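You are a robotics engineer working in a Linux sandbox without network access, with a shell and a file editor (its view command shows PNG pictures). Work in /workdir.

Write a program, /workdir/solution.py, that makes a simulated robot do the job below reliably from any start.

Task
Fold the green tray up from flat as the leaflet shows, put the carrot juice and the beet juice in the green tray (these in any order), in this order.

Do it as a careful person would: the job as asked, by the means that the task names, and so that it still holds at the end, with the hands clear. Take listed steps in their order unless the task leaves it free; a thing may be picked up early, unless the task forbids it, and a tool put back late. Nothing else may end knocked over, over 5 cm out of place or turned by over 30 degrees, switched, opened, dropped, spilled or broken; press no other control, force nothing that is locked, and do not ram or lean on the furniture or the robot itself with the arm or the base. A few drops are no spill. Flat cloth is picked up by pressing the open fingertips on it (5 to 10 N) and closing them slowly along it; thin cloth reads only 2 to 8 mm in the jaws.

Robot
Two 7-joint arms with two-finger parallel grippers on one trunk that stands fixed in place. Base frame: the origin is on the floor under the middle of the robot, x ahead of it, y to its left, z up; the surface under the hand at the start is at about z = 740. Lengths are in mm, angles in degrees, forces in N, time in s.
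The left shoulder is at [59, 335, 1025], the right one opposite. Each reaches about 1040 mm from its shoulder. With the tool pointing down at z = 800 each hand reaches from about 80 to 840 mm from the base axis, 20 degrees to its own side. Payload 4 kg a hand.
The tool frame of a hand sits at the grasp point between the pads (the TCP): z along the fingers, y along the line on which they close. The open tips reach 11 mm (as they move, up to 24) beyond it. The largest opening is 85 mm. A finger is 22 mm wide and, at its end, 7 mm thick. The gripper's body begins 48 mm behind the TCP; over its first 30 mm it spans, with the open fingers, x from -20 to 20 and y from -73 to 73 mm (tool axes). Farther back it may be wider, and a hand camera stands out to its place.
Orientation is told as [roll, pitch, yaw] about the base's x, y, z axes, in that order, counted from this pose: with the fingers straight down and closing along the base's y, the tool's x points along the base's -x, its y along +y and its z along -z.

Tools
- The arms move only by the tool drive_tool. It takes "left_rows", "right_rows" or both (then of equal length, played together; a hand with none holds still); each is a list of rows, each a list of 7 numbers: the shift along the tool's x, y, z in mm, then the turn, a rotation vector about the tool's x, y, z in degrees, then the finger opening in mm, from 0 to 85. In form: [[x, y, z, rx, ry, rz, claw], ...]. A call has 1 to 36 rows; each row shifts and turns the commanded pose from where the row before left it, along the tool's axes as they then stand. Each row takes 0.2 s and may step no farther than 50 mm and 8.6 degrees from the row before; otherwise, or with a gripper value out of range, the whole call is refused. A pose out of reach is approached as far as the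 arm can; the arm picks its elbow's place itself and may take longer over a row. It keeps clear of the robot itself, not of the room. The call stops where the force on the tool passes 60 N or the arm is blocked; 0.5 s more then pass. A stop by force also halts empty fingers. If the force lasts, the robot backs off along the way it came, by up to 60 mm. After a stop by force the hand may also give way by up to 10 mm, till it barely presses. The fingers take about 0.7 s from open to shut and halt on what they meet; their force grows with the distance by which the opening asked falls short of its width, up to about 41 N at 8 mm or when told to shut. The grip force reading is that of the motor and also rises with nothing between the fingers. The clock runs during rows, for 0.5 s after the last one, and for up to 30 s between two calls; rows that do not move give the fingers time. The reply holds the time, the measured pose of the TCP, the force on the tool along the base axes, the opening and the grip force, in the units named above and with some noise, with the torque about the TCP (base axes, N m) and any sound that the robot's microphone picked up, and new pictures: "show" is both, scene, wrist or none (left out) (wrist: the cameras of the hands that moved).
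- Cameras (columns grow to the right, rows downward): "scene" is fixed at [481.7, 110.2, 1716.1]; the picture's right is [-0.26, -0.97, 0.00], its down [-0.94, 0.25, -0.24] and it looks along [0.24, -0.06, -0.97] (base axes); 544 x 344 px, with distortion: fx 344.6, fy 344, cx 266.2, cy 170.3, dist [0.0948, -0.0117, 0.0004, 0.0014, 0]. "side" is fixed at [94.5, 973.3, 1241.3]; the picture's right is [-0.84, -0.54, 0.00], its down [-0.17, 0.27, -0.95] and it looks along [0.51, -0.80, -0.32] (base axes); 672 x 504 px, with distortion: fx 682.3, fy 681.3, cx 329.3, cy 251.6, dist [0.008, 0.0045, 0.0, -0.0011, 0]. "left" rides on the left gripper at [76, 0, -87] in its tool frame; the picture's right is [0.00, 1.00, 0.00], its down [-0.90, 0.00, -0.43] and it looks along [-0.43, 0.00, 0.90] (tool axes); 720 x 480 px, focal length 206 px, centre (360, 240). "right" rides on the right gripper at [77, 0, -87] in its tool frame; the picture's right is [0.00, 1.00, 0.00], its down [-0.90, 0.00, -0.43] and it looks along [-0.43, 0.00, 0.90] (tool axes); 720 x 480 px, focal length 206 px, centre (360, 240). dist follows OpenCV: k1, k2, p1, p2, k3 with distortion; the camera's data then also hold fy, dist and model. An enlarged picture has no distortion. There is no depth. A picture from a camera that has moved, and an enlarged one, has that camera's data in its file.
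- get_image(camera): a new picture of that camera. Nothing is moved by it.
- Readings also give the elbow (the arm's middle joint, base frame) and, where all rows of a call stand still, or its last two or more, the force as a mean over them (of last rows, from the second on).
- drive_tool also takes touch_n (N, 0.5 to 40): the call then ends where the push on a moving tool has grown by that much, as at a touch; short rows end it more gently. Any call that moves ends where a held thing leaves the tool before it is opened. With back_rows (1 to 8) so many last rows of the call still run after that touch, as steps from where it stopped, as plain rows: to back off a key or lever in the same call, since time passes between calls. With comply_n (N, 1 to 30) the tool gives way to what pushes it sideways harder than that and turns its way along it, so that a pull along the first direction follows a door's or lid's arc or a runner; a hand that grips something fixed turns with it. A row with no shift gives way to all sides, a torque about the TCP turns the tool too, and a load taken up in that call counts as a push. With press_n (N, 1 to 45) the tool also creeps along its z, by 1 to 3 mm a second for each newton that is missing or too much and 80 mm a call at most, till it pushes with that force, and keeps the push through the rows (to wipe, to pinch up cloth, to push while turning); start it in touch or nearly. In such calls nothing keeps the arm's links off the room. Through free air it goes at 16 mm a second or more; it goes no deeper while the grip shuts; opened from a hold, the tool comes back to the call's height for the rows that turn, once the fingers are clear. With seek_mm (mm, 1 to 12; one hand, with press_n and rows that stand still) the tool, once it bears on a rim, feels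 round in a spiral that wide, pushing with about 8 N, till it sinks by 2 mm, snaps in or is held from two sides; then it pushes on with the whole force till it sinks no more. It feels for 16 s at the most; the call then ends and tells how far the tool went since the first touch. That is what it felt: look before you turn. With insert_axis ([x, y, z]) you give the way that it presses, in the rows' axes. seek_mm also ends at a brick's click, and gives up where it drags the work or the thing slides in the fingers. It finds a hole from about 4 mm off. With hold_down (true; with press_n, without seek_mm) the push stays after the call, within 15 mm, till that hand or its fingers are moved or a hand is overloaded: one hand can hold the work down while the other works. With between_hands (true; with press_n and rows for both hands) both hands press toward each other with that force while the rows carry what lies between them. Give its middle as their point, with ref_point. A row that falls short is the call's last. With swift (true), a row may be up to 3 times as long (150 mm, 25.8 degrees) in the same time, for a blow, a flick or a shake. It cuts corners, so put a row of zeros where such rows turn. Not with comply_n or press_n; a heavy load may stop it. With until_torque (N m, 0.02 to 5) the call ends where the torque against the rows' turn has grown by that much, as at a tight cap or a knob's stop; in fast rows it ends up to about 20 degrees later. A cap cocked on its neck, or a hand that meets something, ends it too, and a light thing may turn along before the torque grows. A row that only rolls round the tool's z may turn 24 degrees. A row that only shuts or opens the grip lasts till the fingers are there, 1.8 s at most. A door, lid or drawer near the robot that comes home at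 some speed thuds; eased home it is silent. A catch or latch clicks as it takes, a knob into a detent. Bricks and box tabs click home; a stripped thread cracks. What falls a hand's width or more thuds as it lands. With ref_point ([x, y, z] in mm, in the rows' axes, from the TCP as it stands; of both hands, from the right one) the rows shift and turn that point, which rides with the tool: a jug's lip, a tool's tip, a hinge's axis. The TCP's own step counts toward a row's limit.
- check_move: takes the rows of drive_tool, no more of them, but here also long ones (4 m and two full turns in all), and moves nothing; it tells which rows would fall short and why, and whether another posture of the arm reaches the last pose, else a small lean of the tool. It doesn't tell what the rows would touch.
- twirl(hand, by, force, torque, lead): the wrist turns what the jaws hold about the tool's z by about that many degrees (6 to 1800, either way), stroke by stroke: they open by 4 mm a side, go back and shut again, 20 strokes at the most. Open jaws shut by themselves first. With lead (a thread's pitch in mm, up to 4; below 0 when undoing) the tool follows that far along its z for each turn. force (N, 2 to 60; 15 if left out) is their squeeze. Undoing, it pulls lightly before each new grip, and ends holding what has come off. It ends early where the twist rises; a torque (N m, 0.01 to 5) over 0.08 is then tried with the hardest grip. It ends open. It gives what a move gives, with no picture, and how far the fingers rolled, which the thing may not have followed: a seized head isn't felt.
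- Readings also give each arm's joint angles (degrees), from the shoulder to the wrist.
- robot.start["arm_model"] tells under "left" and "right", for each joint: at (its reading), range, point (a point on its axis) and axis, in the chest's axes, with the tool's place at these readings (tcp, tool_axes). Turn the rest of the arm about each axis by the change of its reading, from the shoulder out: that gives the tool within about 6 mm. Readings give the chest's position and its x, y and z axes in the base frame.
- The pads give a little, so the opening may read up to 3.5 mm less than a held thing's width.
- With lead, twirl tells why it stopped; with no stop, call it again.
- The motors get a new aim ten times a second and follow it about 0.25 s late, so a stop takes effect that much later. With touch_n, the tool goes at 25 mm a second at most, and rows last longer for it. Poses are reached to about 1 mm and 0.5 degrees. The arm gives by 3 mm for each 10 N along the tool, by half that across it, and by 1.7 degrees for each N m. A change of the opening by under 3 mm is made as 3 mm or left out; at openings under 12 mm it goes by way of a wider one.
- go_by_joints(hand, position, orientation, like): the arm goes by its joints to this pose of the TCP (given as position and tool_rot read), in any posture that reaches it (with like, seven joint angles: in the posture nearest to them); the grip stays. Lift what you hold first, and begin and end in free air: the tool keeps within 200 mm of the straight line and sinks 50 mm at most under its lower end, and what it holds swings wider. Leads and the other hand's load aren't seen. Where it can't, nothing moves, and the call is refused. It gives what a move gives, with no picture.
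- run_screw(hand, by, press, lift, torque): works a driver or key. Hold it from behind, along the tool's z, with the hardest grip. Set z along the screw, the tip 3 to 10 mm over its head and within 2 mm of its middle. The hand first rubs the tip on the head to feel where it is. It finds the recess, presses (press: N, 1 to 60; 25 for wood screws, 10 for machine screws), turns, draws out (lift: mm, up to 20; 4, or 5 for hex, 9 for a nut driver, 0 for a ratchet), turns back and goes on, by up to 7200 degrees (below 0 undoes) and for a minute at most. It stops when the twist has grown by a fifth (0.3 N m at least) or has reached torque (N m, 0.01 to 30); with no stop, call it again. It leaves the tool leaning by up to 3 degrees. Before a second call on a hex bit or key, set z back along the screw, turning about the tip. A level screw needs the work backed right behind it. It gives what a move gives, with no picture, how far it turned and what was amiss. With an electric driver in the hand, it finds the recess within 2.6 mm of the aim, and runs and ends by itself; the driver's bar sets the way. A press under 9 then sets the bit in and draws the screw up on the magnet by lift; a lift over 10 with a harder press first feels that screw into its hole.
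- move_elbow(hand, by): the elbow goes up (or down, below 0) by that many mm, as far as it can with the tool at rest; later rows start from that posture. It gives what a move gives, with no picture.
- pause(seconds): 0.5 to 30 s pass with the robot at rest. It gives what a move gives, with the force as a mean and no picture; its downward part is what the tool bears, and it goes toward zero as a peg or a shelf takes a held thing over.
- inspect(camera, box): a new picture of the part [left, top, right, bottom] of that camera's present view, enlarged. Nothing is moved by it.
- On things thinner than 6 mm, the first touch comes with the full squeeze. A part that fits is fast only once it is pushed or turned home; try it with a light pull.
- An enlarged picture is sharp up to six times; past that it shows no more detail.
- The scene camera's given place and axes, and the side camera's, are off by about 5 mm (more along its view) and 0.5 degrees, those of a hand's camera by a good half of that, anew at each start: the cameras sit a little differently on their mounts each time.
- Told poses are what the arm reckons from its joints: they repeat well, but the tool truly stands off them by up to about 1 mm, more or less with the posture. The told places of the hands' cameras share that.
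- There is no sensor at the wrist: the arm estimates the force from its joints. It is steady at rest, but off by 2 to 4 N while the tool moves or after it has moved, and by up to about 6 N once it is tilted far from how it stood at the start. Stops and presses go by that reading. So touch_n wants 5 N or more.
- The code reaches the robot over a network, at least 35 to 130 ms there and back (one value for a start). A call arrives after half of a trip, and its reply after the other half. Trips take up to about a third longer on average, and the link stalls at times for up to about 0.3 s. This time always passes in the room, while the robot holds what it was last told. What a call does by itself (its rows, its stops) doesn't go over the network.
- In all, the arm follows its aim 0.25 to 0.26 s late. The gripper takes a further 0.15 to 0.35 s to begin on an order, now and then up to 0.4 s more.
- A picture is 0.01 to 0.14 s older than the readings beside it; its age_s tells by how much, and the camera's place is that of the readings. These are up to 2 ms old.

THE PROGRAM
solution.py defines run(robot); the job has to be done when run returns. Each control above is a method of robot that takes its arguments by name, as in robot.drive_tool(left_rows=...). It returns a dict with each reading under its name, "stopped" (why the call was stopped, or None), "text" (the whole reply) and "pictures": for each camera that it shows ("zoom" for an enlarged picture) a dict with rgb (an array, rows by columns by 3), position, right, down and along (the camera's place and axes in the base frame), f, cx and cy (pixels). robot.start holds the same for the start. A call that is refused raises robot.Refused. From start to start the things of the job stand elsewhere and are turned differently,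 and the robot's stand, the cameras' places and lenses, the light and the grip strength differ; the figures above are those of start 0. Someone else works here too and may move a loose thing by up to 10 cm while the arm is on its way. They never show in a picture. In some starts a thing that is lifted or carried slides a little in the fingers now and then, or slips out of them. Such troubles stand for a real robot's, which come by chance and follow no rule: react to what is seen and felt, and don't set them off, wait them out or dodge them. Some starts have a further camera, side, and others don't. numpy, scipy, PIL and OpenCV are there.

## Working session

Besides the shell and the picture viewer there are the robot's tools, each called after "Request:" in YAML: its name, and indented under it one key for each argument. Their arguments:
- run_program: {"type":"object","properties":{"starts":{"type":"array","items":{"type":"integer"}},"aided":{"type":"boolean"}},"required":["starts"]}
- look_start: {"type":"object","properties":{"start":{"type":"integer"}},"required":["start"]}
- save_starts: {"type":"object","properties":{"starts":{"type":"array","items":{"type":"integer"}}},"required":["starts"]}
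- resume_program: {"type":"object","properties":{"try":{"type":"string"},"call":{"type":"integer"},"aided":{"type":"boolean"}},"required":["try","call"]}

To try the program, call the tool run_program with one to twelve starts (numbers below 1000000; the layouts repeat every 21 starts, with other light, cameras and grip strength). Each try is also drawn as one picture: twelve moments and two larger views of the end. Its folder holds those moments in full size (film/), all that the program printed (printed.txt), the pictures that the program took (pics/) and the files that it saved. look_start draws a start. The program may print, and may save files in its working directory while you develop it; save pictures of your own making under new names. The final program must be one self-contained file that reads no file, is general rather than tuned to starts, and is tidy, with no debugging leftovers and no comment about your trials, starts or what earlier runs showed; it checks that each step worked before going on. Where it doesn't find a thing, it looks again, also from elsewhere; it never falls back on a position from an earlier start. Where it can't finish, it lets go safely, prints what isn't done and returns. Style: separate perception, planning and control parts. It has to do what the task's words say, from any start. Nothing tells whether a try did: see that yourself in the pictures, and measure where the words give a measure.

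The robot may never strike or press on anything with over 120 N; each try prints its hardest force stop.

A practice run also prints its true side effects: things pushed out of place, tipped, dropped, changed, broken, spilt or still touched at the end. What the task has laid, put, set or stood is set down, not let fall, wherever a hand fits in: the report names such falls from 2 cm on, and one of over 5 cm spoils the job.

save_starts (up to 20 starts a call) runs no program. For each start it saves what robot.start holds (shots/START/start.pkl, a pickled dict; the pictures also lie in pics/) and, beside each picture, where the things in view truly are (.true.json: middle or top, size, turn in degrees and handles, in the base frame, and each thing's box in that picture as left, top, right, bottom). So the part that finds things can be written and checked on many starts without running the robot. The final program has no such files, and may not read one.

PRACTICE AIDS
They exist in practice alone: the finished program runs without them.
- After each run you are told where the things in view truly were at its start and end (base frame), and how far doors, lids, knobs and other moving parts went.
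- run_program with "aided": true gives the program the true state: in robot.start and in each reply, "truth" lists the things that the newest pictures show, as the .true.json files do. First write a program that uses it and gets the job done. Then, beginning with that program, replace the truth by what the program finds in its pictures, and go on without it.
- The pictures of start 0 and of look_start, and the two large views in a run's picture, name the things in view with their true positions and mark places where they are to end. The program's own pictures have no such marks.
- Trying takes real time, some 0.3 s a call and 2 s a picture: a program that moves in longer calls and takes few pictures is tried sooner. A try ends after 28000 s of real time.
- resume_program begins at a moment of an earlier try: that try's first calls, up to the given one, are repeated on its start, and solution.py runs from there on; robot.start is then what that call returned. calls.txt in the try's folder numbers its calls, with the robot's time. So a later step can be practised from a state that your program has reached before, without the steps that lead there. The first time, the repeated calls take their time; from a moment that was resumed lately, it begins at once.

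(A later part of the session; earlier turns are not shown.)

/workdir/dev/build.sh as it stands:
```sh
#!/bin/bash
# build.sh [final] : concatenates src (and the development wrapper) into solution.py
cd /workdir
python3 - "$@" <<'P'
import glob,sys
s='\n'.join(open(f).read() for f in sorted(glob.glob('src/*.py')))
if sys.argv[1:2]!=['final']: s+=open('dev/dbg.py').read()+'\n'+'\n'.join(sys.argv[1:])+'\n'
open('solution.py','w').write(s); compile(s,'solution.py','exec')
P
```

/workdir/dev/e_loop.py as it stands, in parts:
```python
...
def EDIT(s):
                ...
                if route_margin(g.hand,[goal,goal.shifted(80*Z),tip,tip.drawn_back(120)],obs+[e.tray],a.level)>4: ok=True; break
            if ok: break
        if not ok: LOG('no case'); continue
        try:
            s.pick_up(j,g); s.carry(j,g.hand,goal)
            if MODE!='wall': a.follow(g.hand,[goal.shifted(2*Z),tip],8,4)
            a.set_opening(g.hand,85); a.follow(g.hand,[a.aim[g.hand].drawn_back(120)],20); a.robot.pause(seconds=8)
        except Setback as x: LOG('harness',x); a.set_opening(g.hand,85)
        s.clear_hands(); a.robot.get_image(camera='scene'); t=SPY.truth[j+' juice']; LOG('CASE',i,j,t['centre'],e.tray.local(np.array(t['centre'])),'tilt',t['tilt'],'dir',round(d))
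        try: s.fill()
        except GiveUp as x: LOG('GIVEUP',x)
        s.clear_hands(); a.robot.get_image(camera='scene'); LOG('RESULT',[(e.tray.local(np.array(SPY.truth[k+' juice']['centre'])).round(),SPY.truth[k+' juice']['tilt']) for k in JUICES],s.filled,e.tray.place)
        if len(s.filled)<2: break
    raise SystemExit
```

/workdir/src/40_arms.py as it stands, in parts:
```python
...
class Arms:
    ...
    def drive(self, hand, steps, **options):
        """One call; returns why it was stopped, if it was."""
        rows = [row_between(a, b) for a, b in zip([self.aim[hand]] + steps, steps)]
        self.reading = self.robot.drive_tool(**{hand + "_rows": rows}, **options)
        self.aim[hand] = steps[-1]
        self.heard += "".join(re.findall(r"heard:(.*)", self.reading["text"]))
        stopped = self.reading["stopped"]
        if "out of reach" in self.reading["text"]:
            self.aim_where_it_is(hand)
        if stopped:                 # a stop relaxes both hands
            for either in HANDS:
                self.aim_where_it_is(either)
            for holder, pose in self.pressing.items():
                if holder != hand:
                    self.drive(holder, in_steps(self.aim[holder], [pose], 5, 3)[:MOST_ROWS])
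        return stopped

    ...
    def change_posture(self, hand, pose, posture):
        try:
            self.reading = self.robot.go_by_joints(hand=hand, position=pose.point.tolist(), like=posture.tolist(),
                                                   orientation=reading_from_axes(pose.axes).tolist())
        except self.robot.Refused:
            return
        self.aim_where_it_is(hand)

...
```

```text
truly, parts that move: green tray left front ear turns from 90 (shut) to 0 (open) degrees: -0 at the start, -76 to 162.4 on the way, 89.5 at the end; green tray left inner wall turns from 90 (shut) to 0 (open) degrees: -0 at the start, -0.1 to 106.4 on the way, 90.8 at the end; green tray left wall top turns from 90 (shut) to 0 (open) degrees: -0 at the start, -0 to 102.7 on the way, 88.4 at the end; green tray left outer wall turns from 90 (shut) to 0 (open) degrees: 0 at the start, 0 to 90.5 on the way, 89.5 at the end; green tray right front ear turns from 90 (shut) to 0 (open) degrees: -0 at the start, -76 to 160.8 on the way, 89.5 at the end; green tray right inner wall turns from 90 (shut) to 0 (open) degrees: -0 at the start, -0 to 106.1 on the way, 90.7 at the end; green tray front wall turns from 90 (shut) to 0 (open) degrees: -0 at the start, -0 to 164.8 on the way, 89.4 at the end; green tray right wall top turns from 90 (shut) to 0 (open) degrees: -0 at the start, -0 to 103.1 on the way, 88.5 at the end
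The tray is folded and holds both juices.

start 5007: the program ran to its end; ended at 688 s after 385 calls; force stops 0; side effects: none; picture: runs/064_start5007/film.png
truly, at the start (base frame, mm): green tray middle [646.0, 15.0, 741.0], turned -101.0 degrees; carrot juice middle [848.0, -140.0, 806.0], turned 119.0 degrees; green tray inside top [650.0, 14.0, 742.0], turned -101.0 degrees; beet juice middle [875.0, 93.0, 806.0], turned 85.0 degrees; green tray right inner wall middle [612.0, -155.0, 741.0], turned to -0.0 degrees (shut 90.0, open 0.0); green tray right front ear middle [545.0, -79.0, 741.0], turned to -0.0 degrees (shut 90.0, open 0.0); green tray left front ear middle [590.0, 142.0, 741.0], turned to -0.0 degrees (shut 90.0, open 0.0); green tray right wall top middle [617.0, -127.0, 741.0], turned to -0.0 degrees (shut 90.0, open 0.0); green tray right outer wall middle [623.0, -100.0, 741.0], turned to 0.0 degrees (shut 90.0, open 0.0); green tray left inner wall middle [681.0, 185.0, 741.0], turned to -0.0 degrees (shut 90.0, open 0.0); green tray left wall top middle [675.0, 158.0, 741.0], turned to -0.0 degrees (shut 90.0, open 0.0); juicing bowl middle [690.0, -279.0, 776.0], turned 0.0 degrees; green tray left outer wall middle [669.0, 130.0, 741.0], turned to 0.0 degrees (shut 90.0, open 0.0); green tray right back ear middle [703.0, -111.0, 741.0], turned to 0.0 degrees (shut 90.0, open 0.0); wiper cage middle [625.0, -413.0, 765.0], turned -90.0 degrees; green tray front wall middle [566.0, 31.0, 741.0], turned to -0.0 degrees (shut 90.0, open 0.0)
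truly, at the end (base frame, mm): green tray middle [603.0, 67.0, 741.0], turned -93.0 degrees; carrot juice middle [605.0, 110.0, 808.0], turned 89.0 degrees; green tray inside top [607.0, 67.0, 742.0], turned -93.0 degrees; beet juice middle [601.0, 19.0, 808.0], turned 85.0 degrees; wiper cage middle [625.0, -413.0, 765.0], turned -90.0 degrees; green tray left wall top middle [608.0, 156.0, 793.0], turned to 89.3 degrees (shut 90.0, open 0.0); green tray left front ear middle [576.0, 157.0, 766.0], turned to 89.5 degrees (shut 90.0, open 0.0); green tray left outer wall middle [608.0, 158.0, 767.0], turned to 89.5 degrees (shut 90.0, open 0.0); green tray left inner wall middle [608.0, 153.0, 767.0], turned to 89.9 degrees (shut 90.0, open 0.0); green tray left back ear middle [640.0, 154.0, 766.0], turned to 89.5 degrees (shut 90.0, open 0.0); green tray front wall middle [547.0, 70.0, 767.0], turned to 89.4 degrees (shut 90.0, open 0.0); juicing bowl middle [690.0, -279.0, 776.0], turned 0.0 degrees; green tray right wall top middle [598.0, -21.0, 793.0], turned to 88.4 degrees (shut 90.0, open 0.0); green tray right front ear middle [566.0, -20.0, 766.0], turned to 89.5 degrees (shut 90.0, open 0.0); cone strainer middle [756.0, -412.0, 768.0], turned -90.0 degrees; green tray right outer wall middle [598.0, -24.0, 767.0], turned to 89.5 degrees (shut 90.0, open 0.0)
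truly, parts that move: green tray right inner wall turns from 90 (shut) to 0 (open) degrees: -0 at the start, -0 to 107.1 on the way, 90.8 at the end; green tray right front ear turns from 90 (shut) to 0 (open) degrees: -0 at the start, -76.6 to 171.2 on the way, 89.5 at the end; green tray left front ear turns from 90 (shut) to 0 (open) degrees: -0 at the start, -76.6 to 162.5 on the way, 89.5 at the end; green tray right wall top turns from 90 (shut) to 0 (open) degrees: -0 at the start, -0 to 104 on the way, 88.4 at the end; green tray right outer wall turns from 90 (shut) to 0 (open) degrees: 0 at the start, 0 to 90.5 on the way, 89.5 at the end; green tray left inner wall turns from 90 (shut) to 0 (open) degrees: -0 at the start, -0 to 106.9 on the way, 89.9 at the end; green tray left wall top turns from 90 (shut) to 0 (open) degrees: -0 at the start, -0 to 103.8 on the way, 89.3 at the end; green tray left outer wall turns from 90 (shut) to 0 (open) degrees: 0 at the start, 0 to 90.5 on the way, 89.5 at the end
The tray is folded and holds both juices.

start 5008: the program ran to its end; ended at 756 s after 405 calls; force stops 1, the hardest at 60 N; side effects: none; picture: runs/064_start5008/film.png
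truly, at the start (base frame, mm): green tray middle [659.0, -50.0, 741.0], turned -62.0 degrees; carrot juice middle [886.0, 129.0, 806.0], turned -114.0 degrees; green tray inside top [662.0, -48.0, 742.0], turned -62.0 degrees; beet juice middle [891.0, -93.0, 806.0], turned -107.0 degrees; green tray front wall middle [587.0, -89.0, 741.0], turned to -0.0 degrees (shut 90.0, open 0.0); green tray right front ear middle [642.0, -187.0, 741.0], turned to -0.0 degrees (shut 90.0, open 0.0); green tray left front ear middle [535.0, 11.0, 741.0], turned to -0.0 degrees (shut 90.0, open 0.0); green tray right outer wall middle [714.0, -153.0, 741.0], turned to 0.0 degrees (shut 90.0, open 0.0); juicing bowl middle [690.0, -329.0, 776.0], turned 0.0 degrees; green tray right wall top middle [728.0, -178.0, 741.0], turned to -0.0 degrees (shut 90.0, open 0.0); green tray right inner wall middle [741.0, -202.0, 741.0], turned to -0.0 degrees (shut 90.0, open 0.0); green tray left inner wall middle [577.0, 103.0, 741.0], turned to -0.0 degrees (shut 90.0, open 0.0); green tray left wall top middle [590.0, 78.0, 741.0], turned to -0.0 degrees (shut 90.0, open 0.0); green tray left outer wall middle [603.0, 53.0, 741.0], turned to 0.0 degrees (shut 90.0, open 0.0); wiper cage middle [625.0, -463.0, 765.0], turned -90.0 degrees; green tray back wall middle [731.0, -11.0, 741.0], turned to -0.0 degrees (shut 90.0, open 0.0)
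truly, at the end (base frame, mm): green tray middle [604.0, 81.0, 741.0], turned -96.0 degrees; carrot juice middle [597.0, 33.0, 808.0], turned -114.0 degrees; green tray inside top [608.0, 80.0, 742.0], turned -96.0 degrees; beet juice middle [606.0, 124.0, 808.0], turned -137.0 degrees; green tray left wall top middle [613.0, 169.0, 793.0], turned to 89.0 degrees (shut 90.0, open 0.0); green tray left front ear middle [582.0, 173.0, 766.0], turned to 89.5 degrees (shut 90.0, open 0.0); wiper cage middle [625.0, -463.0, 765.0], turned -90.0 degrees; green tray left outer wall middle [614.0, 171.0, 767.0], turned to 89.5 degrees (shut 90.0, open 0.0); green tray left inner wall middle [613.0, 166.0, 767.0], turned to 90.2 degrees (shut 90.0, open 0.0); green tray front wall middle [548.0, 87.0, 767.0], turned to 89.4 degrees (shut 90.0, open 0.0); green tray left back ear middle [645.0, 165.0, 766.0], turned to 89.5 degrees (shut 90.0, open 0.0); juicing bowl middle [690.0, -329.0, 776.0], turned 0.0 degrees; green tray right wall top middle [594.0, -7.0, 793.0], turned to 88.7 degrees (shut 90.0, open 0.0); green tray back wall middle [660.0, 75.0, 767.0], turned to 89.4 degrees (shut 90.0, open 0.0); green tray right front ear middle [562.0, -4.0, 766.0], turned to 89.5 degrees (shut 90.0, open 0.0); green tray right outer wall middle [594.0, -10.0, 767.0], turned to 89.5 degrees (shut 90.0, open 0.0)
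truly, parts that move: green tray front wall turns from 90 (shut) to 0 (open) degrees: -0 at the start, -0.1 to 165.1 on the way, 89.4 at the end; green tray right front ear turns from 90 (shut) to 0 (open) degrees: -0 at the start, -76.8 to 169.8 on the way, 89.5 at the end; green tray left front ear turns from 90 (shut) to 0 (open) degrees: -0 at the start, -76.8 to 163.2 on the way, 89.5 at the end; green tray right outer wall turns from 90 (shut) to 0 (open) degrees: 0 at the start, 0 to 90.5 on the way, 89.5 at the end; green tray right wall top turns from 90 (shut) to 0 (open) degrees: -0 at the start, -0 to 103.7 on the way, 88.7 at the end; green tray right inner wall turns from 90 (shut) to 0 (open) degrees: -0 at the start, -0 to 106 on the way, 90.5 at the end; green tray left inner wall turns from 90 (shut) to 0 (open) degrees: -0 at the start, -0 to 107.1 on the way, 90.2 at the end; green tray left wall top turns from 90 (shut) to 0 (open) degrees: -0 at the start, -0.1 to 103.8 on the way, 89 at the end
Could not raise the near wall yet: stopped in row 21 (left hand): the force on the tool passed its limit at 60 N (the readings are from after the stop); the commanded pose is now the measured one.
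The tray is folded and holds both juices.

start 5009: the program ran to its end; ended at 609 s after 351 calls; force stops 0; side effects: none; picture: runs/064_start5009/film.png
truly, at the start (base frame, mm): green tray middle [672.0, 39.0, 741.0], turned -87.0 degrees; carrot juice middle [824.0, 71.0, 806.0], turned 3.0 degrees; green tray inside top [676.0, 39.0, 742.0], turned -87.0 degrees; beet juice middle [854.0, -51.0, 806.0], turned 92.0 degrees; green tray left front ear middle [586.0, 147.0, 741.0], turned to -0.0 degrees (shut 90.0, open 0.0); green tray right front ear middle [597.0, -78.0, 741.0], turned to -0.0 degrees (shut 90.0, open 0.0); green tray left inner wall middle [663.0, 212.0, 741.0], turned to -0.0 degrees (shut 90.0, open 0.0); green tray left wall top middle [664.0, 184.0, 741.0], turned to -0.0 degrees (shut 90.0, open 0.0); green tray left outer wall middle [666.0, 156.0, 741.0], turned to 0.0 degrees (shut 90.0, open 0.0); green tray right inner wall middle [681.0, -134.0, 741.0], turned to -0.0 degrees (shut 90.0, open 0.0); green tray right wall top middle [679.0, -106.0, 741.0], turned to -0.0 degrees (shut 90.0, open 0.0); green tray right outer wall middle [678.0, -78.0, 741.0], turned to 0.0 degrees (shut 90.0, open 0.0); green tray front wall middle [590.0, 35.0, 741.0], turned to -0.0 degrees (shut 90.0, open 0.0); juicing bowl middle [640.0, -329.0, 776.0], turned 0.0 degrees; green tray left back ear middle [746.0, 156.0, 741.0], turned to 0.0 degrees (shut 90.0, open 0.0); green tray right back ear middle [758.0, -70.0, 741.0], turned to 0.0 degrees (shut 90.0, open 0.0)
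truly, at the end (base frame, mm): green tray middle [553.0, 83.0, 741.0], turned -93.0 degrees; carrot juice middle [554.0, 130.0, 808.0], turned 3.0 degrees; green tray inside top [557.0, 83.0, 742.0], turned -93.0 degrees; beet juice middle [549.0, 39.0, 808.0], turned 92.0 degrees; green tray left wall top middle [558.0, 172.0, 793.0], turned to 88.3 degrees (shut 90.0, open 0.0); green tray left front ear middle [526.0, 174.0, 766.0], turned to 89.5 degrees (shut 90.0, open 0.0); wiper cage middle [575.0, -463.0, 765.0], turned -90.0 degrees; green tray left outer wall middle [558.0, 174.0, 767.0], turned to 89.5 degrees (shut 90.0, open 0.0); green tray left inner wall middle [558.0, 169.0, 768.0], turned to 90.9 degrees (shut 90.0, open 0.0); green tray left back ear middle [590.0, 170.0, 766.0], turned to 89.5 degrees (shut 90.0, open 0.0); juicing bowl middle [640.0, -329.0, 776.0], turned 0.0 degrees; green tray front wall middle [497.0, 87.0, 767.0], turned to 89.4 degrees (shut 90.0, open 0.0); green tray back wall middle [609.0, 80.0, 767.0], turned to 89.4 degrees (shut 90.0, open 0.0); cone strainer middle [706.0, -462.0, 768.0], turned -90.0 degrees; green tray right wall top middle [548.0, -5.0, 793.0], turned to 88.4 degrees (shut 90.0, open 0.0); green tray right front ear middle [516.0, -3.0, 766.0], turned to 89.5 degrees (shut 90.0, open 0.0)
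truly, parts that move: green tray left front ear turns from 90 (shut) to 0 (open) degrees: -0 at the start, -76 to 159.8 on the way, 89.5 at the end; green tray right front ear turns from 90 (shut) to 0 (open) degrees: -0 at the start, -76 to 167.5 on the way, 89.5 at the end; green tray left inner wall turns from 90 (shut) to 0 (open) degrees: -0 at the start, -0 to 105.4 on the way, 90.9 at the end; green tray left wall top turns from 90 (shut) to 0 (open) degrees: -0 at the start, -0 to 102.2 on the way, 88.3 at the end; green tray left outer wall turns from 90 (shut) to 0 (open) degrees: 0 at the start, 0 to 90.5 on the way, 89.5 at the end; green tray right inner wall turns from 90 (shut) to 0 (open) degrees: -0 at the start, -0 to 105.1 on the way, 90.8 at the end; green tray right wall top turns from 90 (shut) to 0 (open) degrees: -0 at the start, -0 to 102.1 on the way, 88.4 at the end; green tray right outer wall turns from 90 (shut) to 0 (open) degrees: 0 at the start, 0 to 90.5 on the way, 89.5 at the end
The tray is folded and holds both juices.

start 5010: the program ran to its end; ended at 746 s after 391 calls; force stops 0; side effects: none; picture: runs/064_start5010/film.png
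truly, at the start (base frame, mm): green tray middle [556.0, -124.0, 741.0], turned -26.0 degrees; carrot juice middle [541.0, 174.0, 806.0], turned -129.0 degrees; green tray inside top [558.0, -121.0, 742.0], turned -26.0 degrees; beet juice middle [676.0, -20.0, 806.0], turned -54.0 degrees; green tray right front ear middle [622.0, -246.0, 741.0], turned to -0.0 degrees (shut 90.0, open 0.0); green tray front wall middle [520.0, -198.0, 741.0], turned to -0.0 degrees (shut 90.0, open 0.0); juicing bowl middle [721.0, -311.0, 776.0], turned 45.0 degrees; green tray right outer wall middle [661.0, -176.0, 741.0], turned to 0.0 degrees (shut 90.0, open 0.0); green tray right wall top middle [687.0, -189.0, 741.0], turned to -0.0 degrees (shut 90.0, open 0.0); green tray right inner wall middle [712.0, -201.0, 741.0], turned to -0.0 degrees (shut 90.0, open 0.0); green tray left front ear middle [420.0, -146.0, 741.0], turned to -0.0 degrees (shut 90.0, open 0.0); wiper cage middle [769.0, -451.0, 765.0], turned -45.0 degrees; green tray left back ear middle [491.0, -2.0, 741.0], turned to 0.0 degrees (shut 90.0, open 0.0); green tray right back ear middle [693.0, -102.0, 741.0], turned to 0.0 degrees (shut 90.0, open 0.0); card tray leaflet middle [805.0, 179.0, 873.0], turned -42.0 degrees; green tray left outer wall middle [452.0, -72.0, 741.0], turned to 0.0 degrees (shut 90.0, open 0.0)
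truly, at the end (base frame, mm): green tray middle [493.0, -136.0, 741.0], turned -56.0 degrees; carrot juice middle [468.0, -96.0, 808.0], turned -134.0 degrees; green tray inside top [496.0, -134.0, 742.0], turned -56.0 degrees; beet juice middle [520.0, -175.0, 808.0], turned -54.0 degrees; green tray right wall top middle [542.0, -210.0, 793.0], turned to 88.4 degrees (shut 90.0, open 0.0); green tray right front ear middle [515.0, -228.0, 766.0], turned to 89.5 degrees (shut 90.0, open 0.0); green tray front wall middle [446.0, -167.0, 767.0], turned to 89.4 degrees (shut 90.0, open 0.0); green tray right outer wall middle [543.0, -212.0, 767.0], turned to 89.5 degrees (shut 90.0, open 0.0); green tray right inner wall middle [540.0, -208.0, 768.0], turned to 90.8 degrees (shut 90.0, open 0.0); green tray right back ear middle [568.0, -192.0, 766.0], turned to 89.5 degrees (shut 90.0, open 0.0); green tray left wall top middle [444.0, -62.0, 793.0], turned to 88.7 degrees (shut 90.0, open 0.0); green tray left front ear middle [417.0, -80.0, 766.0], turned to 89.5 degrees (shut 90.0, open 0.0); green tray back wall middle [540.0, -105.0, 767.0], turned to 89.4 degrees (shut 90.0, open 0.0); green tray left inner wall middle [445.0, -65.0, 768.0], turned to 90.5 degrees (shut 90.0, open 0.0); green tray left outer wall middle [443.0, -60.0, 767.0], turned to 89.5 degrees (shut 90.0, open 0.0); green tray left back ear middle [470.0, -45.0, 766.0], turned to 89.5 degrees (shut 90.0, open 0.0)
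truly, parts that move: green tray right front ear turns from 90 (shut) to 0 (open) degrees: -0 at the start, -77.4 to 172 on the way, 89.5 at the end; green tray front wall turns from 90 (shut) to 0 (open) degrees: -0 at the start, -0 to 165.4 on the way, 89.4 at the end; green tray right outer wall turns from 90 (shut) to 0 (open) degrees: 0 at the start, 0 to 90.5 on the way, 89.5 at the end; green tray right wall top turns from 90 (shut) to 0 (open) degrees: -0 at the start, -0 to 103.9 on the way, 88.4 at the end; green tray right inner wall turns from 90 (shut) to 0 (open) degrees: -0 at the start, -0 to 104.8 on the way, 90.8 at the end; green tray left front ear turns from 90 (shut) to 0 (open) degrees: -0 at the start, -77.4 to 163.6 on the way, 89.5 at the end; green tray left back ear turns from 90 (shut) to 0 (open) degrees: 0 at the start, -76.4 to 160.8 on the way, 89.5 at the end; green tray right back ear turns from 90 (shut) to 0 (open) degrees: 0 at the start, -76.4 to 171.4 on the way, 89.5 at the end
The tray is folded and holds both juices.

start 5011: the program ran to its end; ended at 676 s after 382 calls; force stops 0; side effects: none; picture: runs/064_start5011/film.png
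truly, at the start (base frame, mm): green tray middle [629.0, -70.0, 741.0], turned -64.0 degrees; carrot juice middle [791.0, -39.0, 806.0], turned -174.0 degrees; green tray inside top [632.0, -69.0, 742.0], turned -64.0 degrees; beet juice middle [869.0, -277.0, 806.0], turned 91.0 degrees; green tray left inner wall middle [552.0, 85.0, 741.0], turned to -0.0 degrees (shut 90.0, open 0.0); green tray left front ear middle [507.0, -5.0, 741.0], turned to -0.0 degrees (shut 90.0, open 0.0); green tray left wall top middle [564.0, 60.0, 741.0], turned to -0.0 degrees (shut 90.0, open 0.0); green tray left outer wall middle [577.0, 35.0, 741.0], turned to 0.0 degrees (shut 90.0, open 0.0); green tray left back ear middle [651.0, 67.0, 741.0], turned to 0.0 degrees (shut 90.0, open 0.0); juicing bowl middle [640.0, -379.0, 776.0], turned 0.0 degrees; green tray front wall middle [555.0, -107.0, 741.0], turned to -0.0 degrees (shut 90.0, open 0.0); wiper cage middle [575.0, -513.0, 765.0], turned -90.0 degrees; green tray right front ear middle [607.0, -207.0, 741.0], turned to -0.0 degrees (shut 90.0, open 0.0); green tray back wall middle [702.0, -34.0, 741.0], turned to -0.0 degrees (shut 90.0, open 0.0); green tray right wall top middle [693.0, -201.0, 741.0], turned to -0.0 degrees (shut 90.0, open 0.0); green tray right outer wall middle [681.0, -175.0, 741.0], turned to 0.0 degrees (shut 90.0, open 0.0)
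truly, at the end (base frame, mm): green tray middle [539.0, 33.0, 741.0], turned -82.0 degrees; carrot juice middle [543.0, -15.0, 808.0], turned -174.0 degrees; green tray inside top [543.0, 33.0, 742.0], turned -82.0 degrees; beet juice middle [533.0, 81.0, 808.0], turned 86.0 degrees; green tray left wall top middle [526.0, 121.0, 793.0], turned to 89.0 degrees (shut 90.0, open 0.0); green tray left front ear middle [494.0, 116.0, 766.0], turned to 89.5 degrees (shut 90.0, open 0.0); green tray left outer wall middle [526.0, 123.0, 767.0], turned to 89.5 degrees (shut 90.0, open 0.0); green tray left inner wall middle [526.0, 118.0, 767.0], turned to 90.2 degrees (shut 90.0, open 0.0); wiper cage middle [575.0, -513.0, 765.0], turned -90.0 degrees; juicing bowl middle [640.0, -379.0, 776.0], turned 0.0 degrees; green tray left back ear middle [557.0, 125.0, 766.0], turned to 89.5 degrees (shut 90.0, open 0.0); green tray right wall top middle [551.0, -55.0, 793.0], turned to 89.0 degrees (shut 90.0, open 0.0); green tray right front ear middle [520.0, -59.0, 766.0], turned to 89.5 degrees (shut 90.0, open 0.0); green tray right outer wall middle [552.0, -57.0, 767.0], turned to 89.5 degrees (shut 90.0, open 0.0); green tray right inner wall middle [551.0, -52.0, 767.0], turned to 90.2 degrees (shut 90.0, open 0.0); green tray front wall middle [483.0, 25.0, 767.0], turned to 89.4 degrees (shut 90.0, open 0.0)
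truly, parts that move: green tray left inner wall turns from 90 (shut) to 0 (open) degrees: -0 at the start, -0 to 106.7 on the way, 90.2 at the end; green tray left front ear turns from 90 (shut) to 0 (open) degrees: -0 at the start, -76 to 160.4 on the way, 89.5 at the end; green tray left wall top turns from 90 (shut) to 0 (open) degrees: -0 at the start, -0.1 to 103.4 on the way, 89 at the end; green tray left outer wall turns from 90 (shut) to 0 (open) degrees: 0 at the start, 0 to 90.3 on the way, 89.5 at the end; green tray left back ear turns from 90 (shut) to 0 (open) degrees: 0 at the start, -74.4 to 158.9 on the way, 89.5 at the end; green tray front wall turns from 90 (shut) to 0 (open) degrees: -0 at the start, -0.1 to 164.8 on the way, 89.4 at the end; green tray right front ear turns from 90 (shut) to 0 (open) degrees: -0 at the start, -76 to 170 on the way, 89.5 at the end; green tray back wall turns from 90 (shut) to 0 (open) degrees: -0 at the start, -0 to 164 on the way, 89.4 at the end
The tray is folded and holds both juices.

start 5012: the program ran to its end; ended at 704 s after 388 calls; force stops 0; side effects: none; picture: runs/064_start5012/film.png
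truly, at the start (base frame, mm): green tray middle [647.0, -115.0, 741.0], turned -56.0 degrees; carrot juice middle [771.0, 84.0, 806.0], turned 145.0 degrees; green tray inside top [651.0, -113.0, 742.0], turned -56.0 degrees; beet juice middle [827.0, -75.0, 806.0], turned -71.0 degrees; green tray front wall middle [579.0, -161.0, 741.0], turned to -0.0 degrees (shut 90.0, open 0.0); green tray left inner wall middle [550.0, 28.0, 741.0], turned to -0.0 degrees (shut 90.0, open 0.0); green tray right front ear middle [644.0, -253.0, 741.0], turned to -0.0 degrees (shut 90.0, open 0.0); green tray left front ear middle [517.0, -67.0, 741.0], turned to -0.0 degrees (shut 90.0, open 0.0); green tray left wall top middle [566.0, 5.0, 741.0], turned to -0.0 degrees (shut 90.0, open 0.0); juicing bowl middle [640.0, -379.0, 776.0], turned 0.0 degrees; green tray left back ear middle [651.0, 24.0, 741.0], turned to 0.0 degrees (shut 90.0, open 0.0); green tray left outer wall middle [582.0, -18.0, 741.0], turned to 0.0 degrees (shut 90.0, open 0.0); green tray right outer wall middle [713.0, -212.0, 741.0], turned to 0.0 degrees (shut 90.0, open 0.0); green tray right wall top middle [729.0, -235.0, 741.0], turned to -0.0 degrees (shut 90.0, open 0.0); green tray right inner wall middle [745.0, -258.0, 741.0], turned to -0.0 degrees (shut 90.0, open 0.0); green tray back wall middle [715.0, -69.0, 741.0], turned to -0.0 degrees (shut 90.0, open 0.0)
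truly, at the end (base frame, mm): green tray middle [558.0, -25.0, 741.0], turned -73.0 degrees; carrot juice middle [546.0, 18.0, 808.0], turned 146.0 degrees; green tray inside top [562.0, -24.0, 742.0], turned -73.0 degrees; beet juice middle [571.0, -69.0, 808.0], turned -72.0 degrees; wiper cage middle [575.0, -513.0, 765.0], turned -90.0 degrees; juicing bowl middle [640.0, -379.0, 776.0], turned 0.0 degrees; green tray right wall top middle [584.0, -110.0, 793.0], turned to 88.6 degrees (shut 90.0, open 0.0); green tray left wall top middle [532.0, 60.0, 793.0], turned to 88.6 degrees (shut 90.0, open 0.0); green tray right outer wall middle [584.0, -112.0, 767.0], turned to 89.5 degrees (shut 90.0, open 0.0); green tray right inner wall middle [583.0, -107.0, 768.0], turned to 90.6 degrees (shut 90.0, open 0.0); green tray left outer wall middle [532.0, 62.0, 767.0], turned to 89.5 degrees (shut 90.0, open 0.0); green tray left front ear middle [502.0, 50.0, 766.0], turned to 89.5 degrees (shut 90.0, open 0.0); green tray left inner wall middle [533.0, 57.0, 768.0], turned to 90.6 degrees (shut 90.0, open 0.0); green tray front wall middle [504.0, -41.0, 767.0], turned to 89.4 degrees (shut 90.0, open 0.0); green tray left back ear middle [562.0, 69.0, 765.0], turned to 89.5 degrees (shut 90.0, open 0.0); green tray right back ear middle [614.0, -101.0, 765.0], turned to 89.5 degrees (shut 90.0, open 0.0)
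truly, parts that move: green tray front wall turns from 90 (shut) to 0 (open) degrees: -0 at the start, -0 to 165.3 on the way, 89.4 at the end; green tray left inner wall turns from 90 (shut) to 0 (open) degrees: -0 at the start, -0 to 107.2 on the way, 90.6 at the end; green tray right front ear turns from 90 (shut) to 0 (open) degrees: -0 at the start, -79.5 to 172 on the way, 89.5 at the end; green tray left front ear turns from 90 (shut) to 0 (open) degrees: -0 at the start, -79.5 to 162.3 on the way, 89.5 at the end; green tray left wall top turns from 90 (shut) to 0 (open) degrees: -0 at the start, -0 to 103.6 on the way, 88.6 at the end; green tray left back ear turns from 90 (shut) to 0 (open) degrees: 0 at the start, -74.3 to 160.1 on the way, 89.5 at the end; green tray left outer wall turns from 90 (shut) to 0 (open) degrees: 0 at the start, 0 to 90.5 on the way, 89.5 at the end; green tray right outer wall turns from 90 (shut) to 0 (open) degrees: 0 at the start, 0 to 90.5 on the way, 89.5 at the end
The tray is folded and holds both juices.

start 5013: the program ran to its end; ended at 746 s after 408 calls; force stops 0; side effects: none; picture: runs/064_start5013/film.png
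truly, at the start (base frame, mm): green tray middle [667.0, -54.0, 741.0], turned -99.0 degrees; carrot juice middle [908.0, 96.0, 806.0], turned -71.0 degrees; green tray inside top [671.0, -54.0, 742.0], turned -99.0 degrees; beet juice middle [894.0, -10.0, 806.0], turned 97.0 degrees; green tray right front ear middle [569.0, -152.0, 741.0], turned to -0.0 degrees (shut 90.0, open 0.0); green tray right inner wall middle [639.0, -225.0, 741.0], turned to -0.0 degrees (shut 90.0, open 0.0); green tray right wall top middle [643.0, -197.0, 741.0], turned to -0.0 degrees (shut 90.0, open 0.0); green tray right outer wall middle [648.0, -169.0, 741.0], turned to 0.0 degrees (shut 90.0, open 0.0); green tray front wall middle [586.0, -40.0, 741.0], turned to -0.0 degrees (shut 90.0, open 0.0); juicing bowl middle [690.0, -379.0, 776.0], turned 0.0 degrees; green tray right back ear middle [728.0, -178.0, 741.0], turned to 0.0 degrees (shut 90.0, open 0.0); green tray left front ear middle [606.0, 71.0, 741.0], turned to -0.0 degrees (shut 90.0, open 0.0); wiper cage middle [625.0, -513.0, 765.0], turned -90.0 degrees; green tray back wall middle [748.0, -67.0, 741.0], turned to -0.0 degrees (shut 90.0, open 0.0)
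truly, at the end (base frame, mm): green tray middle [610.0, -25.0, 741.0], turned -88.0 degrees; carrot juice middle [599.0, -74.0, 808.0], turned -71.0 degrees; green tray inside top [614.0, -25.0, 742.0], turned -88.0 degrees; beet juice middle [610.0, 23.0, 808.0], turned 97.0 degrees; green tray right wall top middle [614.0, -114.0, 793.0], turned to 89.5 degrees (shut 90.0, open 0.0); green tray right front ear middle [582.0, -115.0, 766.0], turned to 89.5 degrees (shut 90.0, open 0.0); wiper cage middle [625.0, -513.0, 765.0], turned -90.0 degrees; green tray right outer wall middle [614.0, -116.0, 767.0], turned to 89.5 degrees (shut 90.0, open 0.0); green tray right inner wall middle [614.0, -111.0, 767.0], turned to 89.7 degrees (shut 90.0, open 0.0); juicing bowl middle [690.0, -379.0, 776.0], turned 0.0 degrees; green tray left wall top middle [607.0, 64.0, 793.0], turned to 88.9 degrees (shut 90.0, open 0.0); green tray left front ear middle [575.0, 62.0, 766.0], turned to 89.5 degrees (shut 90.0, open 0.0); green tray right back ear middle [645.0, -112.0, 765.0], turned to 89.5 degrees (shut 90.0, open 0.0); green tray left outer wall middle [607.0, 66.0, 767.0], turned to 89.5 degrees (shut 90.0, open 0.0); green tray left inner wall middle [607.0, 61.0, 767.0], turned to 90.3 degrees (shut 90.0, open 0.0); green tray front wall middle [554.0, -27.0, 767.0], turned to 89.4 degrees (shut 90.0, open 0.0)
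truly, parts that move: green tray right front ear turns from 90 (shut) to 0 (open) degrees: -0 at the start, -76.6 to 169.1 on the way, 89.5 at the end; green tray right inner wall turns from 90 (shut) to 0 (open) degrees: -0 at the start, -0 to 107.5 on the way, 89.7 at the end; green tray right wall top turns from 90 (shut) to 0 (open) degrees: -0 at the start, -0 to 104 on the way, 89.5 at the end; green tray right outer wall turns from 90 (shut) to 0 (open) degrees: 0 at the start, 0 to 90.5 on the way, 89.5 at the end; green tray front wall turns from 90 (shut) to 0 (open) degrees: -0 at the start, -0 to 165.1 on the way, 89.4 at the end; green tray right back ear turns from 90 (shut) to 0 (open) degrees: 0 at the start, -74.2 to 167 on the way, 89.5 at the end; green tray left front ear turns from 90 (shut) to 0 (open) degrees: -0 at the start, -76.6 to 162.6 on the way, 89.5 at the end; green tray back wall turns from 90 (shut) to 0 (open) degrees: -0 at the start, -0 to 164 on the way, 90.6 at the end
The tray is folded and holds both juices.

start 5014: the program ran to its end; ended at 624 s after 367 calls; force stops 0; side effects: none; picture: runs/064_start5014/film.png
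truly, at the start (base frame, mm): green tray middle [547.0, -14.0, 741.0], turned 106.0 degrees; carrot juice middle [699.0, 90.0, 806.0], turned -64.0 degrees; green tray inside top [543.0, -15.0, 742.0], turned 106.0 degrees; beet juice middle [761.0, -5.0, 806.0], turned 104.0 degrees; green tray left back ear middle [500.0, -144.0, 741.0], turned to 0.0 degrees (shut 90.0, open 0.0); green tray left inner wall middle [594.0, -180.0, 741.0], turned to -0.0 degrees (shut 90.0, open 0.0); green tray left wall top middle [587.0, -154.0, 741.0], turned to -0.0 degrees (shut 90.0, open 0.0); green tray left outer wall middle [579.0, -126.0, 741.0], turned to 0.0 degrees (shut 90.0, open 0.0); green tray right inner wall middle [500.0, 153.0, 741.0], turned to -0.0 degrees (shut 90.0, open 0.0); card tray leaflet middle [800.0, 247.0, 873.0], turned -40.0 degrees; green tray right wall top middle [508.0, 126.0, 741.0], turned to -0.0 degrees (shut 90.0, open 0.0); green tray right front ear middle [594.0, 117.0, 741.0], turned to -0.0 degrees (shut 90.0, open 0.0); green tray back wall middle [468.0, -36.0, 741.0], turned to -0.0 degrees (shut 90.0, open 0.0); green tray right outer wall middle [516.0, 99.0, 741.0], turned to 0.0 degrees (shut 90.0, open 0.0); green tray left front ear middle [655.0, -101.0, 741.0], turned to -0.0 degrees (shut 90.0, open 0.0); juicing bowl middle [721.0, -240.0, 776.0], turned 45.0 degrees
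truly, at the end (base frame, mm): green tray middle [530.0, -25.0, 741.0], turned 102.0 degrees; carrot juice middle [518.0, 22.0, 808.0], turned -64.0 degrees; green tray inside top [526.0, -25.0, 742.0], turned 102.0 degrees; beet juice middle [538.0, -70.0, 808.0], turned 109.0 degrees; green tray left wall top middle [548.0, -111.0, 793.0], turned to 88.6 degrees (shut 90.0, open 0.0); green tray left back ear middle [517.0, -118.0, 766.0], turned to 89.5 degrees (shut 90.0, open 0.0); green tray left outer wall middle [549.0, -114.0, 767.0], turned to 89.5 degrees (shut 90.0, open 0.0); green tray left inner wall middle [548.0, -109.0, 768.0], turned to 90.6 degrees (shut 90.0, open 0.0); green tray right wall top middle [511.0, 62.0, 793.0], turned to 88.8 degrees (shut 90.0, open 0.0); green tray left front ear middle [579.0, -105.0, 766.0], turned to 89.5 degrees (shut 90.0, open 0.0); green tray right outer wall middle [511.0, 64.0, 767.0], turned to 89.5 degrees (shut 90.0, open 0.0); green tray right back ear middle [480.0, 55.0, 766.0], turned to 89.5 degrees (shut 90.0, open 0.0); green tray right inner wall middle [512.0, 59.0, 767.0], turned to 90.4 degrees (shut 90.0, open 0.0); green tray right front ear middle [542.0, 69.0, 766.0], turned to 89.5 degrees (shut 90.0, open 0.0); green tray back wall middle [475.0, -36.0, 767.0], turned to 89.4 degrees (shut 90.0, open 0.0); juicing bowl middle [721.0, -240.0, 776.0], turned 45.0 degrees
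truly, parts that move: green tray left back ear turns from 90 (shut) to 0 (open) degrees: 0 at the start, -76.8 to 172 on the way, 89.5 at the end; green tray left inner wall turns from 90 (shut) to 0 (open) degrees: -0 at the start, -0 to 105.3 on the way, 90.6 at the end; green tray left wall top turns from 90 (shut) to 0 (open) degrees: -0 at the start, -0 to 104.1 on the way, 88.6 at the end; green tray left outer wall turns from 90 (shut) to 0 (open) degrees: 0 at the start, 0 to 90.5 on the way, 89.5 at the end; green tray right inner wall turns from 90 (shut) to 0 (open) degrees: -0 at the start, -0 to 105.4 on the way, 90.4 at the end; green tray right wall top turns from 90 (shut) to 0 (open) degrees: -0 at the start, -0 to 100.1 on the way, 88.8 at the end; green tray right front ear turns from 90 (shut) to 0 (open) degrees: -0 at the start, -74.5 to 160.8 on the way, 89.5 at the end; green tray back wall turns from 90 (shut) to 0 (open) degrees: -0 at the start, -0 to 165.1 on the way, 89.4 at the end
The tray is folded and holds both juices.

start 5015: the program ran to its end; ended at 579 s after 358 calls; force stops 0; side effects: none; picture: runs/064_start5015/film.png
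truly, at the start (base frame, mm): green tray middle [592.0, -10.0, 741.0], turned -93.0 degrees; carrot juice middle [741.0, 69.0, 806.0], turned 62.0 degrees; green tray inside top [596.0, -10.0, 742.0], turned -93.0 degrees; beet juice middle [837.0, -1.0, 806.0], turned -142.0 degrees; green tray right front ear middle [505.0, -118.0, 741.0], turned to -0.0 degrees (shut 90.0, open 0.0); green tray right wall top middle [584.0, -155.0, 741.0], turned to -0.0 degrees (shut 90.0, open 0.0); green tray right inner wall middle [582.0, -183.0, 741.0], turned to -0.0 degrees (shut 90.0, open 0.0); green tray right outer wall middle [585.0, -127.0, 741.0], turned to 0.0 degrees (shut 90.0, open 0.0); green tray left front ear middle [518.0, 107.0, 741.0], turned to -0.0 degrees (shut 90.0, open 0.0); green tray left inner wall middle [601.0, 163.0, 741.0], turned to -0.0 degrees (shut 90.0, open 0.0); green tray left wall top middle [600.0, 135.0, 741.0], turned to -0.0 degrees (shut 90.0, open 0.0); green tray right back ear middle [666.0, -127.0, 741.0], turned to -0.0 degrees (shut 90.0, open 0.0); green tray front wall middle [510.0, -5.0, 741.0], turned to -0.0 degrees (shut 90.0, open 0.0); green tray left outer wall middle [598.0, 107.0, 741.0], turned to 0.0 degrees (shut 90.0, open 0.0); green tray back wall middle [674.0, -14.0, 741.0], turned to -0.0 degrees (shut 90.0, open 0.0); green tray left back ear middle [678.0, 98.0, 741.0], turned to 0.0 degrees (shut 90.0, open 0.0)
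truly, at the end (base frame, mm): green tray middle [570.0, -53.0, 741.0], turned -84.0 degrees; carrot juice middle [563.0, -7.0, 808.0], turned 62.0 degrees; green tray inside top [574.0, -52.0, 742.0], turned -84.0 degrees; beet juice middle [573.0, -96.0, 808.0], turned -142.0 degrees; green tray right wall top middle [579.0, -141.0, 793.0], turned to 89.3 degrees (shut 90.0, open 0.0); green tray right front ear middle [547.0, -144.0, 766.0], turned to 89.5 degrees (shut 90.0, open 0.0); green tray right outer wall middle [579.0, -143.0, 767.0], turned to 89.5 degrees (shut 90.0, open 0.0); green tray right inner wall middle [578.0, -138.0, 767.0], turned to 89.9 degrees (shut 90.0, open 0.0); green tray right back ear middle [610.0, -138.0, 766.0], turned to 89.5 degrees (shut 90.0, open 0.0); green tray front wall middle [514.0, -58.0, 767.0], turned to 89.4 degrees (shut 90.0, open 0.0); green tray left wall top middle [561.0, 36.0, 793.0], turned to 88.8 degrees (shut 90.0, open 0.0); green tray left front ear middle [529.0, 32.0, 766.0], turned to 89.5 degrees (shut 90.0, open 0.0); green tray left outer wall middle [561.0, 38.0, 767.0], turned to 89.5 degrees (shut 90.0, open 0.0); green tray left inner wall middle [561.0, 33.0, 767.0], turned to 90.4 degrees (shut 90.0, open 0.0); green tray left back ear middle [593.0, 39.0, 766.0], turned to 89.5 degrees (shut 90.0, open 0.0); green tray back wall middle [626.0, -47.0, 767.0], turned to 89.2 degrees (shut 90.0, open 0.0)
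truly, parts that move: green tray right front ear turns from 90 (shut) to 0 (open) degrees: -0 at the start, -76.4 to 172 on the way, 89.5 at the end; green tray right wall top turns from 90 (shut) to 0 (open) degrees: -0 at the start, -0 to 104.1 on the way, 89.3 at the end; green tray right inner wall turns from 90 (shut) to 0 (open) degrees: -0 at the start, -0 to 107.1 on the way, 89.9 at the end; green tray right outer wall turns from 90 (shut) to 0 (open) degrees: 0 at the start, 0 to 90.5 on the way, 89.5 at the end; green tray left front ear turns from 90 (shut) to 0 (open) degrees: -0 at the start, -76.4 to 163.4 on the way, 89.5 at the end; green tray left inner wall turns from 90 (shut) to 0 (open) degrees: -0 at the start, -0 to 106 on the way, 90.4 at the end; green tray left wall top turns from 90 (shut) to 0 (open) degrees: -0 at the start, -0 to 103.4 on the way, 88.8 at the end; green tray right back ear turns from 90 (shut) to 0 (open) degrees: -0 at the start, -74.6 to 172 on the way, 89.5 at the end
The tray is folded and holds both juices.
```

```bash
cd /workdir; d=runs/064_start5008; sed -n 24,100p $d/calls.txt | tr '\n' ';' | sed 's/drive_tool/d/g;s/get_image/I/g;s/go_by_joints/J/g;s/ s / /g'; echo; ls $d/pics | grep png | head -50 | tr '\n' ' '; ls $d/film
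```

```text
24 68.3 I;25 75.5 J;26 77.0 d;27 77.9 d;28 78.0 inspect;29 78.1 I;30 79.2 d;31 82.4 d;32 84.0 d;33 89.3 d;34 90.4 d;35 92.0 d;36 93.2 d;37 93.2 inspect;38 93.3 I;39 95.3 d;40 96.3 d;41 96.4 inspect;42 96.4 I;43 97.6 d;44 100.8 d;45 102.7 d;46 107.8 J;47 110.1 d;48 110.1 inspect;49 110.2 I;50 112.0 d;51 113.8 d;52 115.9 d;53 117.1 d;54 120.1 d;55 121.2 d;56 123.2 d;57 128.0 d;58 129.4 d;59 130.3 d;60 132.1 d;61 133.5 d;62 133.6 inspect;63 133.6 I;64 134.9 d;65 136.5 d;66 138.2 d;67 140.6 d;68 141.8 d;69 144.9 d;70 146.1 d;71 148.1 d;72 152.8 d;73 154.0 d;74 156.1 d;75 157.5 d;76 158.2 d;77 161.8 d;78 163.4 d;79 164.9 d;80 166.6 d;81 166.6 inspect;82 166.7 I;83 171.7 J;84 172.7 d;85 174.7 d;86 176.4 d;87 177.4 d;88 177.4 inspect;89 177.5 I;90 178.8 d;91 182.0 d;92 183.6 d;93 187.7 d;94 189.7 d;95 191.1 d;96 191.1 inspect;97 191.2 I;98 193.0 d;99 194.1 d;100 194.1 inspect;
000_left.png 000_right.png 000_scene.png 000_side.png 005_scene.png 009_left.png 013_left.png 018_right.png 022_right.png 030_zoom.png 031_scene.png 036_zoom.png 037_left.png 047_zoom.png 048_left.png 052_zoom.png 053_left.png 061_zoom.png 062_right.png 078_zoom.png 079_right.png 101_zoom.png 102_right.png 109_zoom.png 110_left.png 118_zoom.png 119_left.png 123_zoom.png 124_left.png 133_zoom.png 134_left.png 140_zoom.png 141_right.png 148_zoom.png 149_left.png 166_zoom.png 167_left.png 174_zoom.png 175_left.png 181_zoom.png 182_left.png 183_right.png 192_zoom.png 193_left.png 194_right.png 203_zoom.png 204_left.png 205_right.png 212_zoom.png 213_right.png 00_0s.png
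01_43s.png
02_75s.png
03_114s.png
04_145s.png
05_204s.png
06_259s.png
07_364s.png
08_456s.png
09_638s.png
10_715s.png
11_756s.png
```

```bash
cd /workdir; dev/build.sh "TRACE=('near wall','far wall');BOTH=True;FINE=0;STOP_AFTER=2;SAVE=False" "wrap(Arms,'press',after=lambda s,r,h,p,d:LOG('press',h,d,s.reading[h+'_force'],s.pose(h).point-p.point))"
```

```text
(no output)
```

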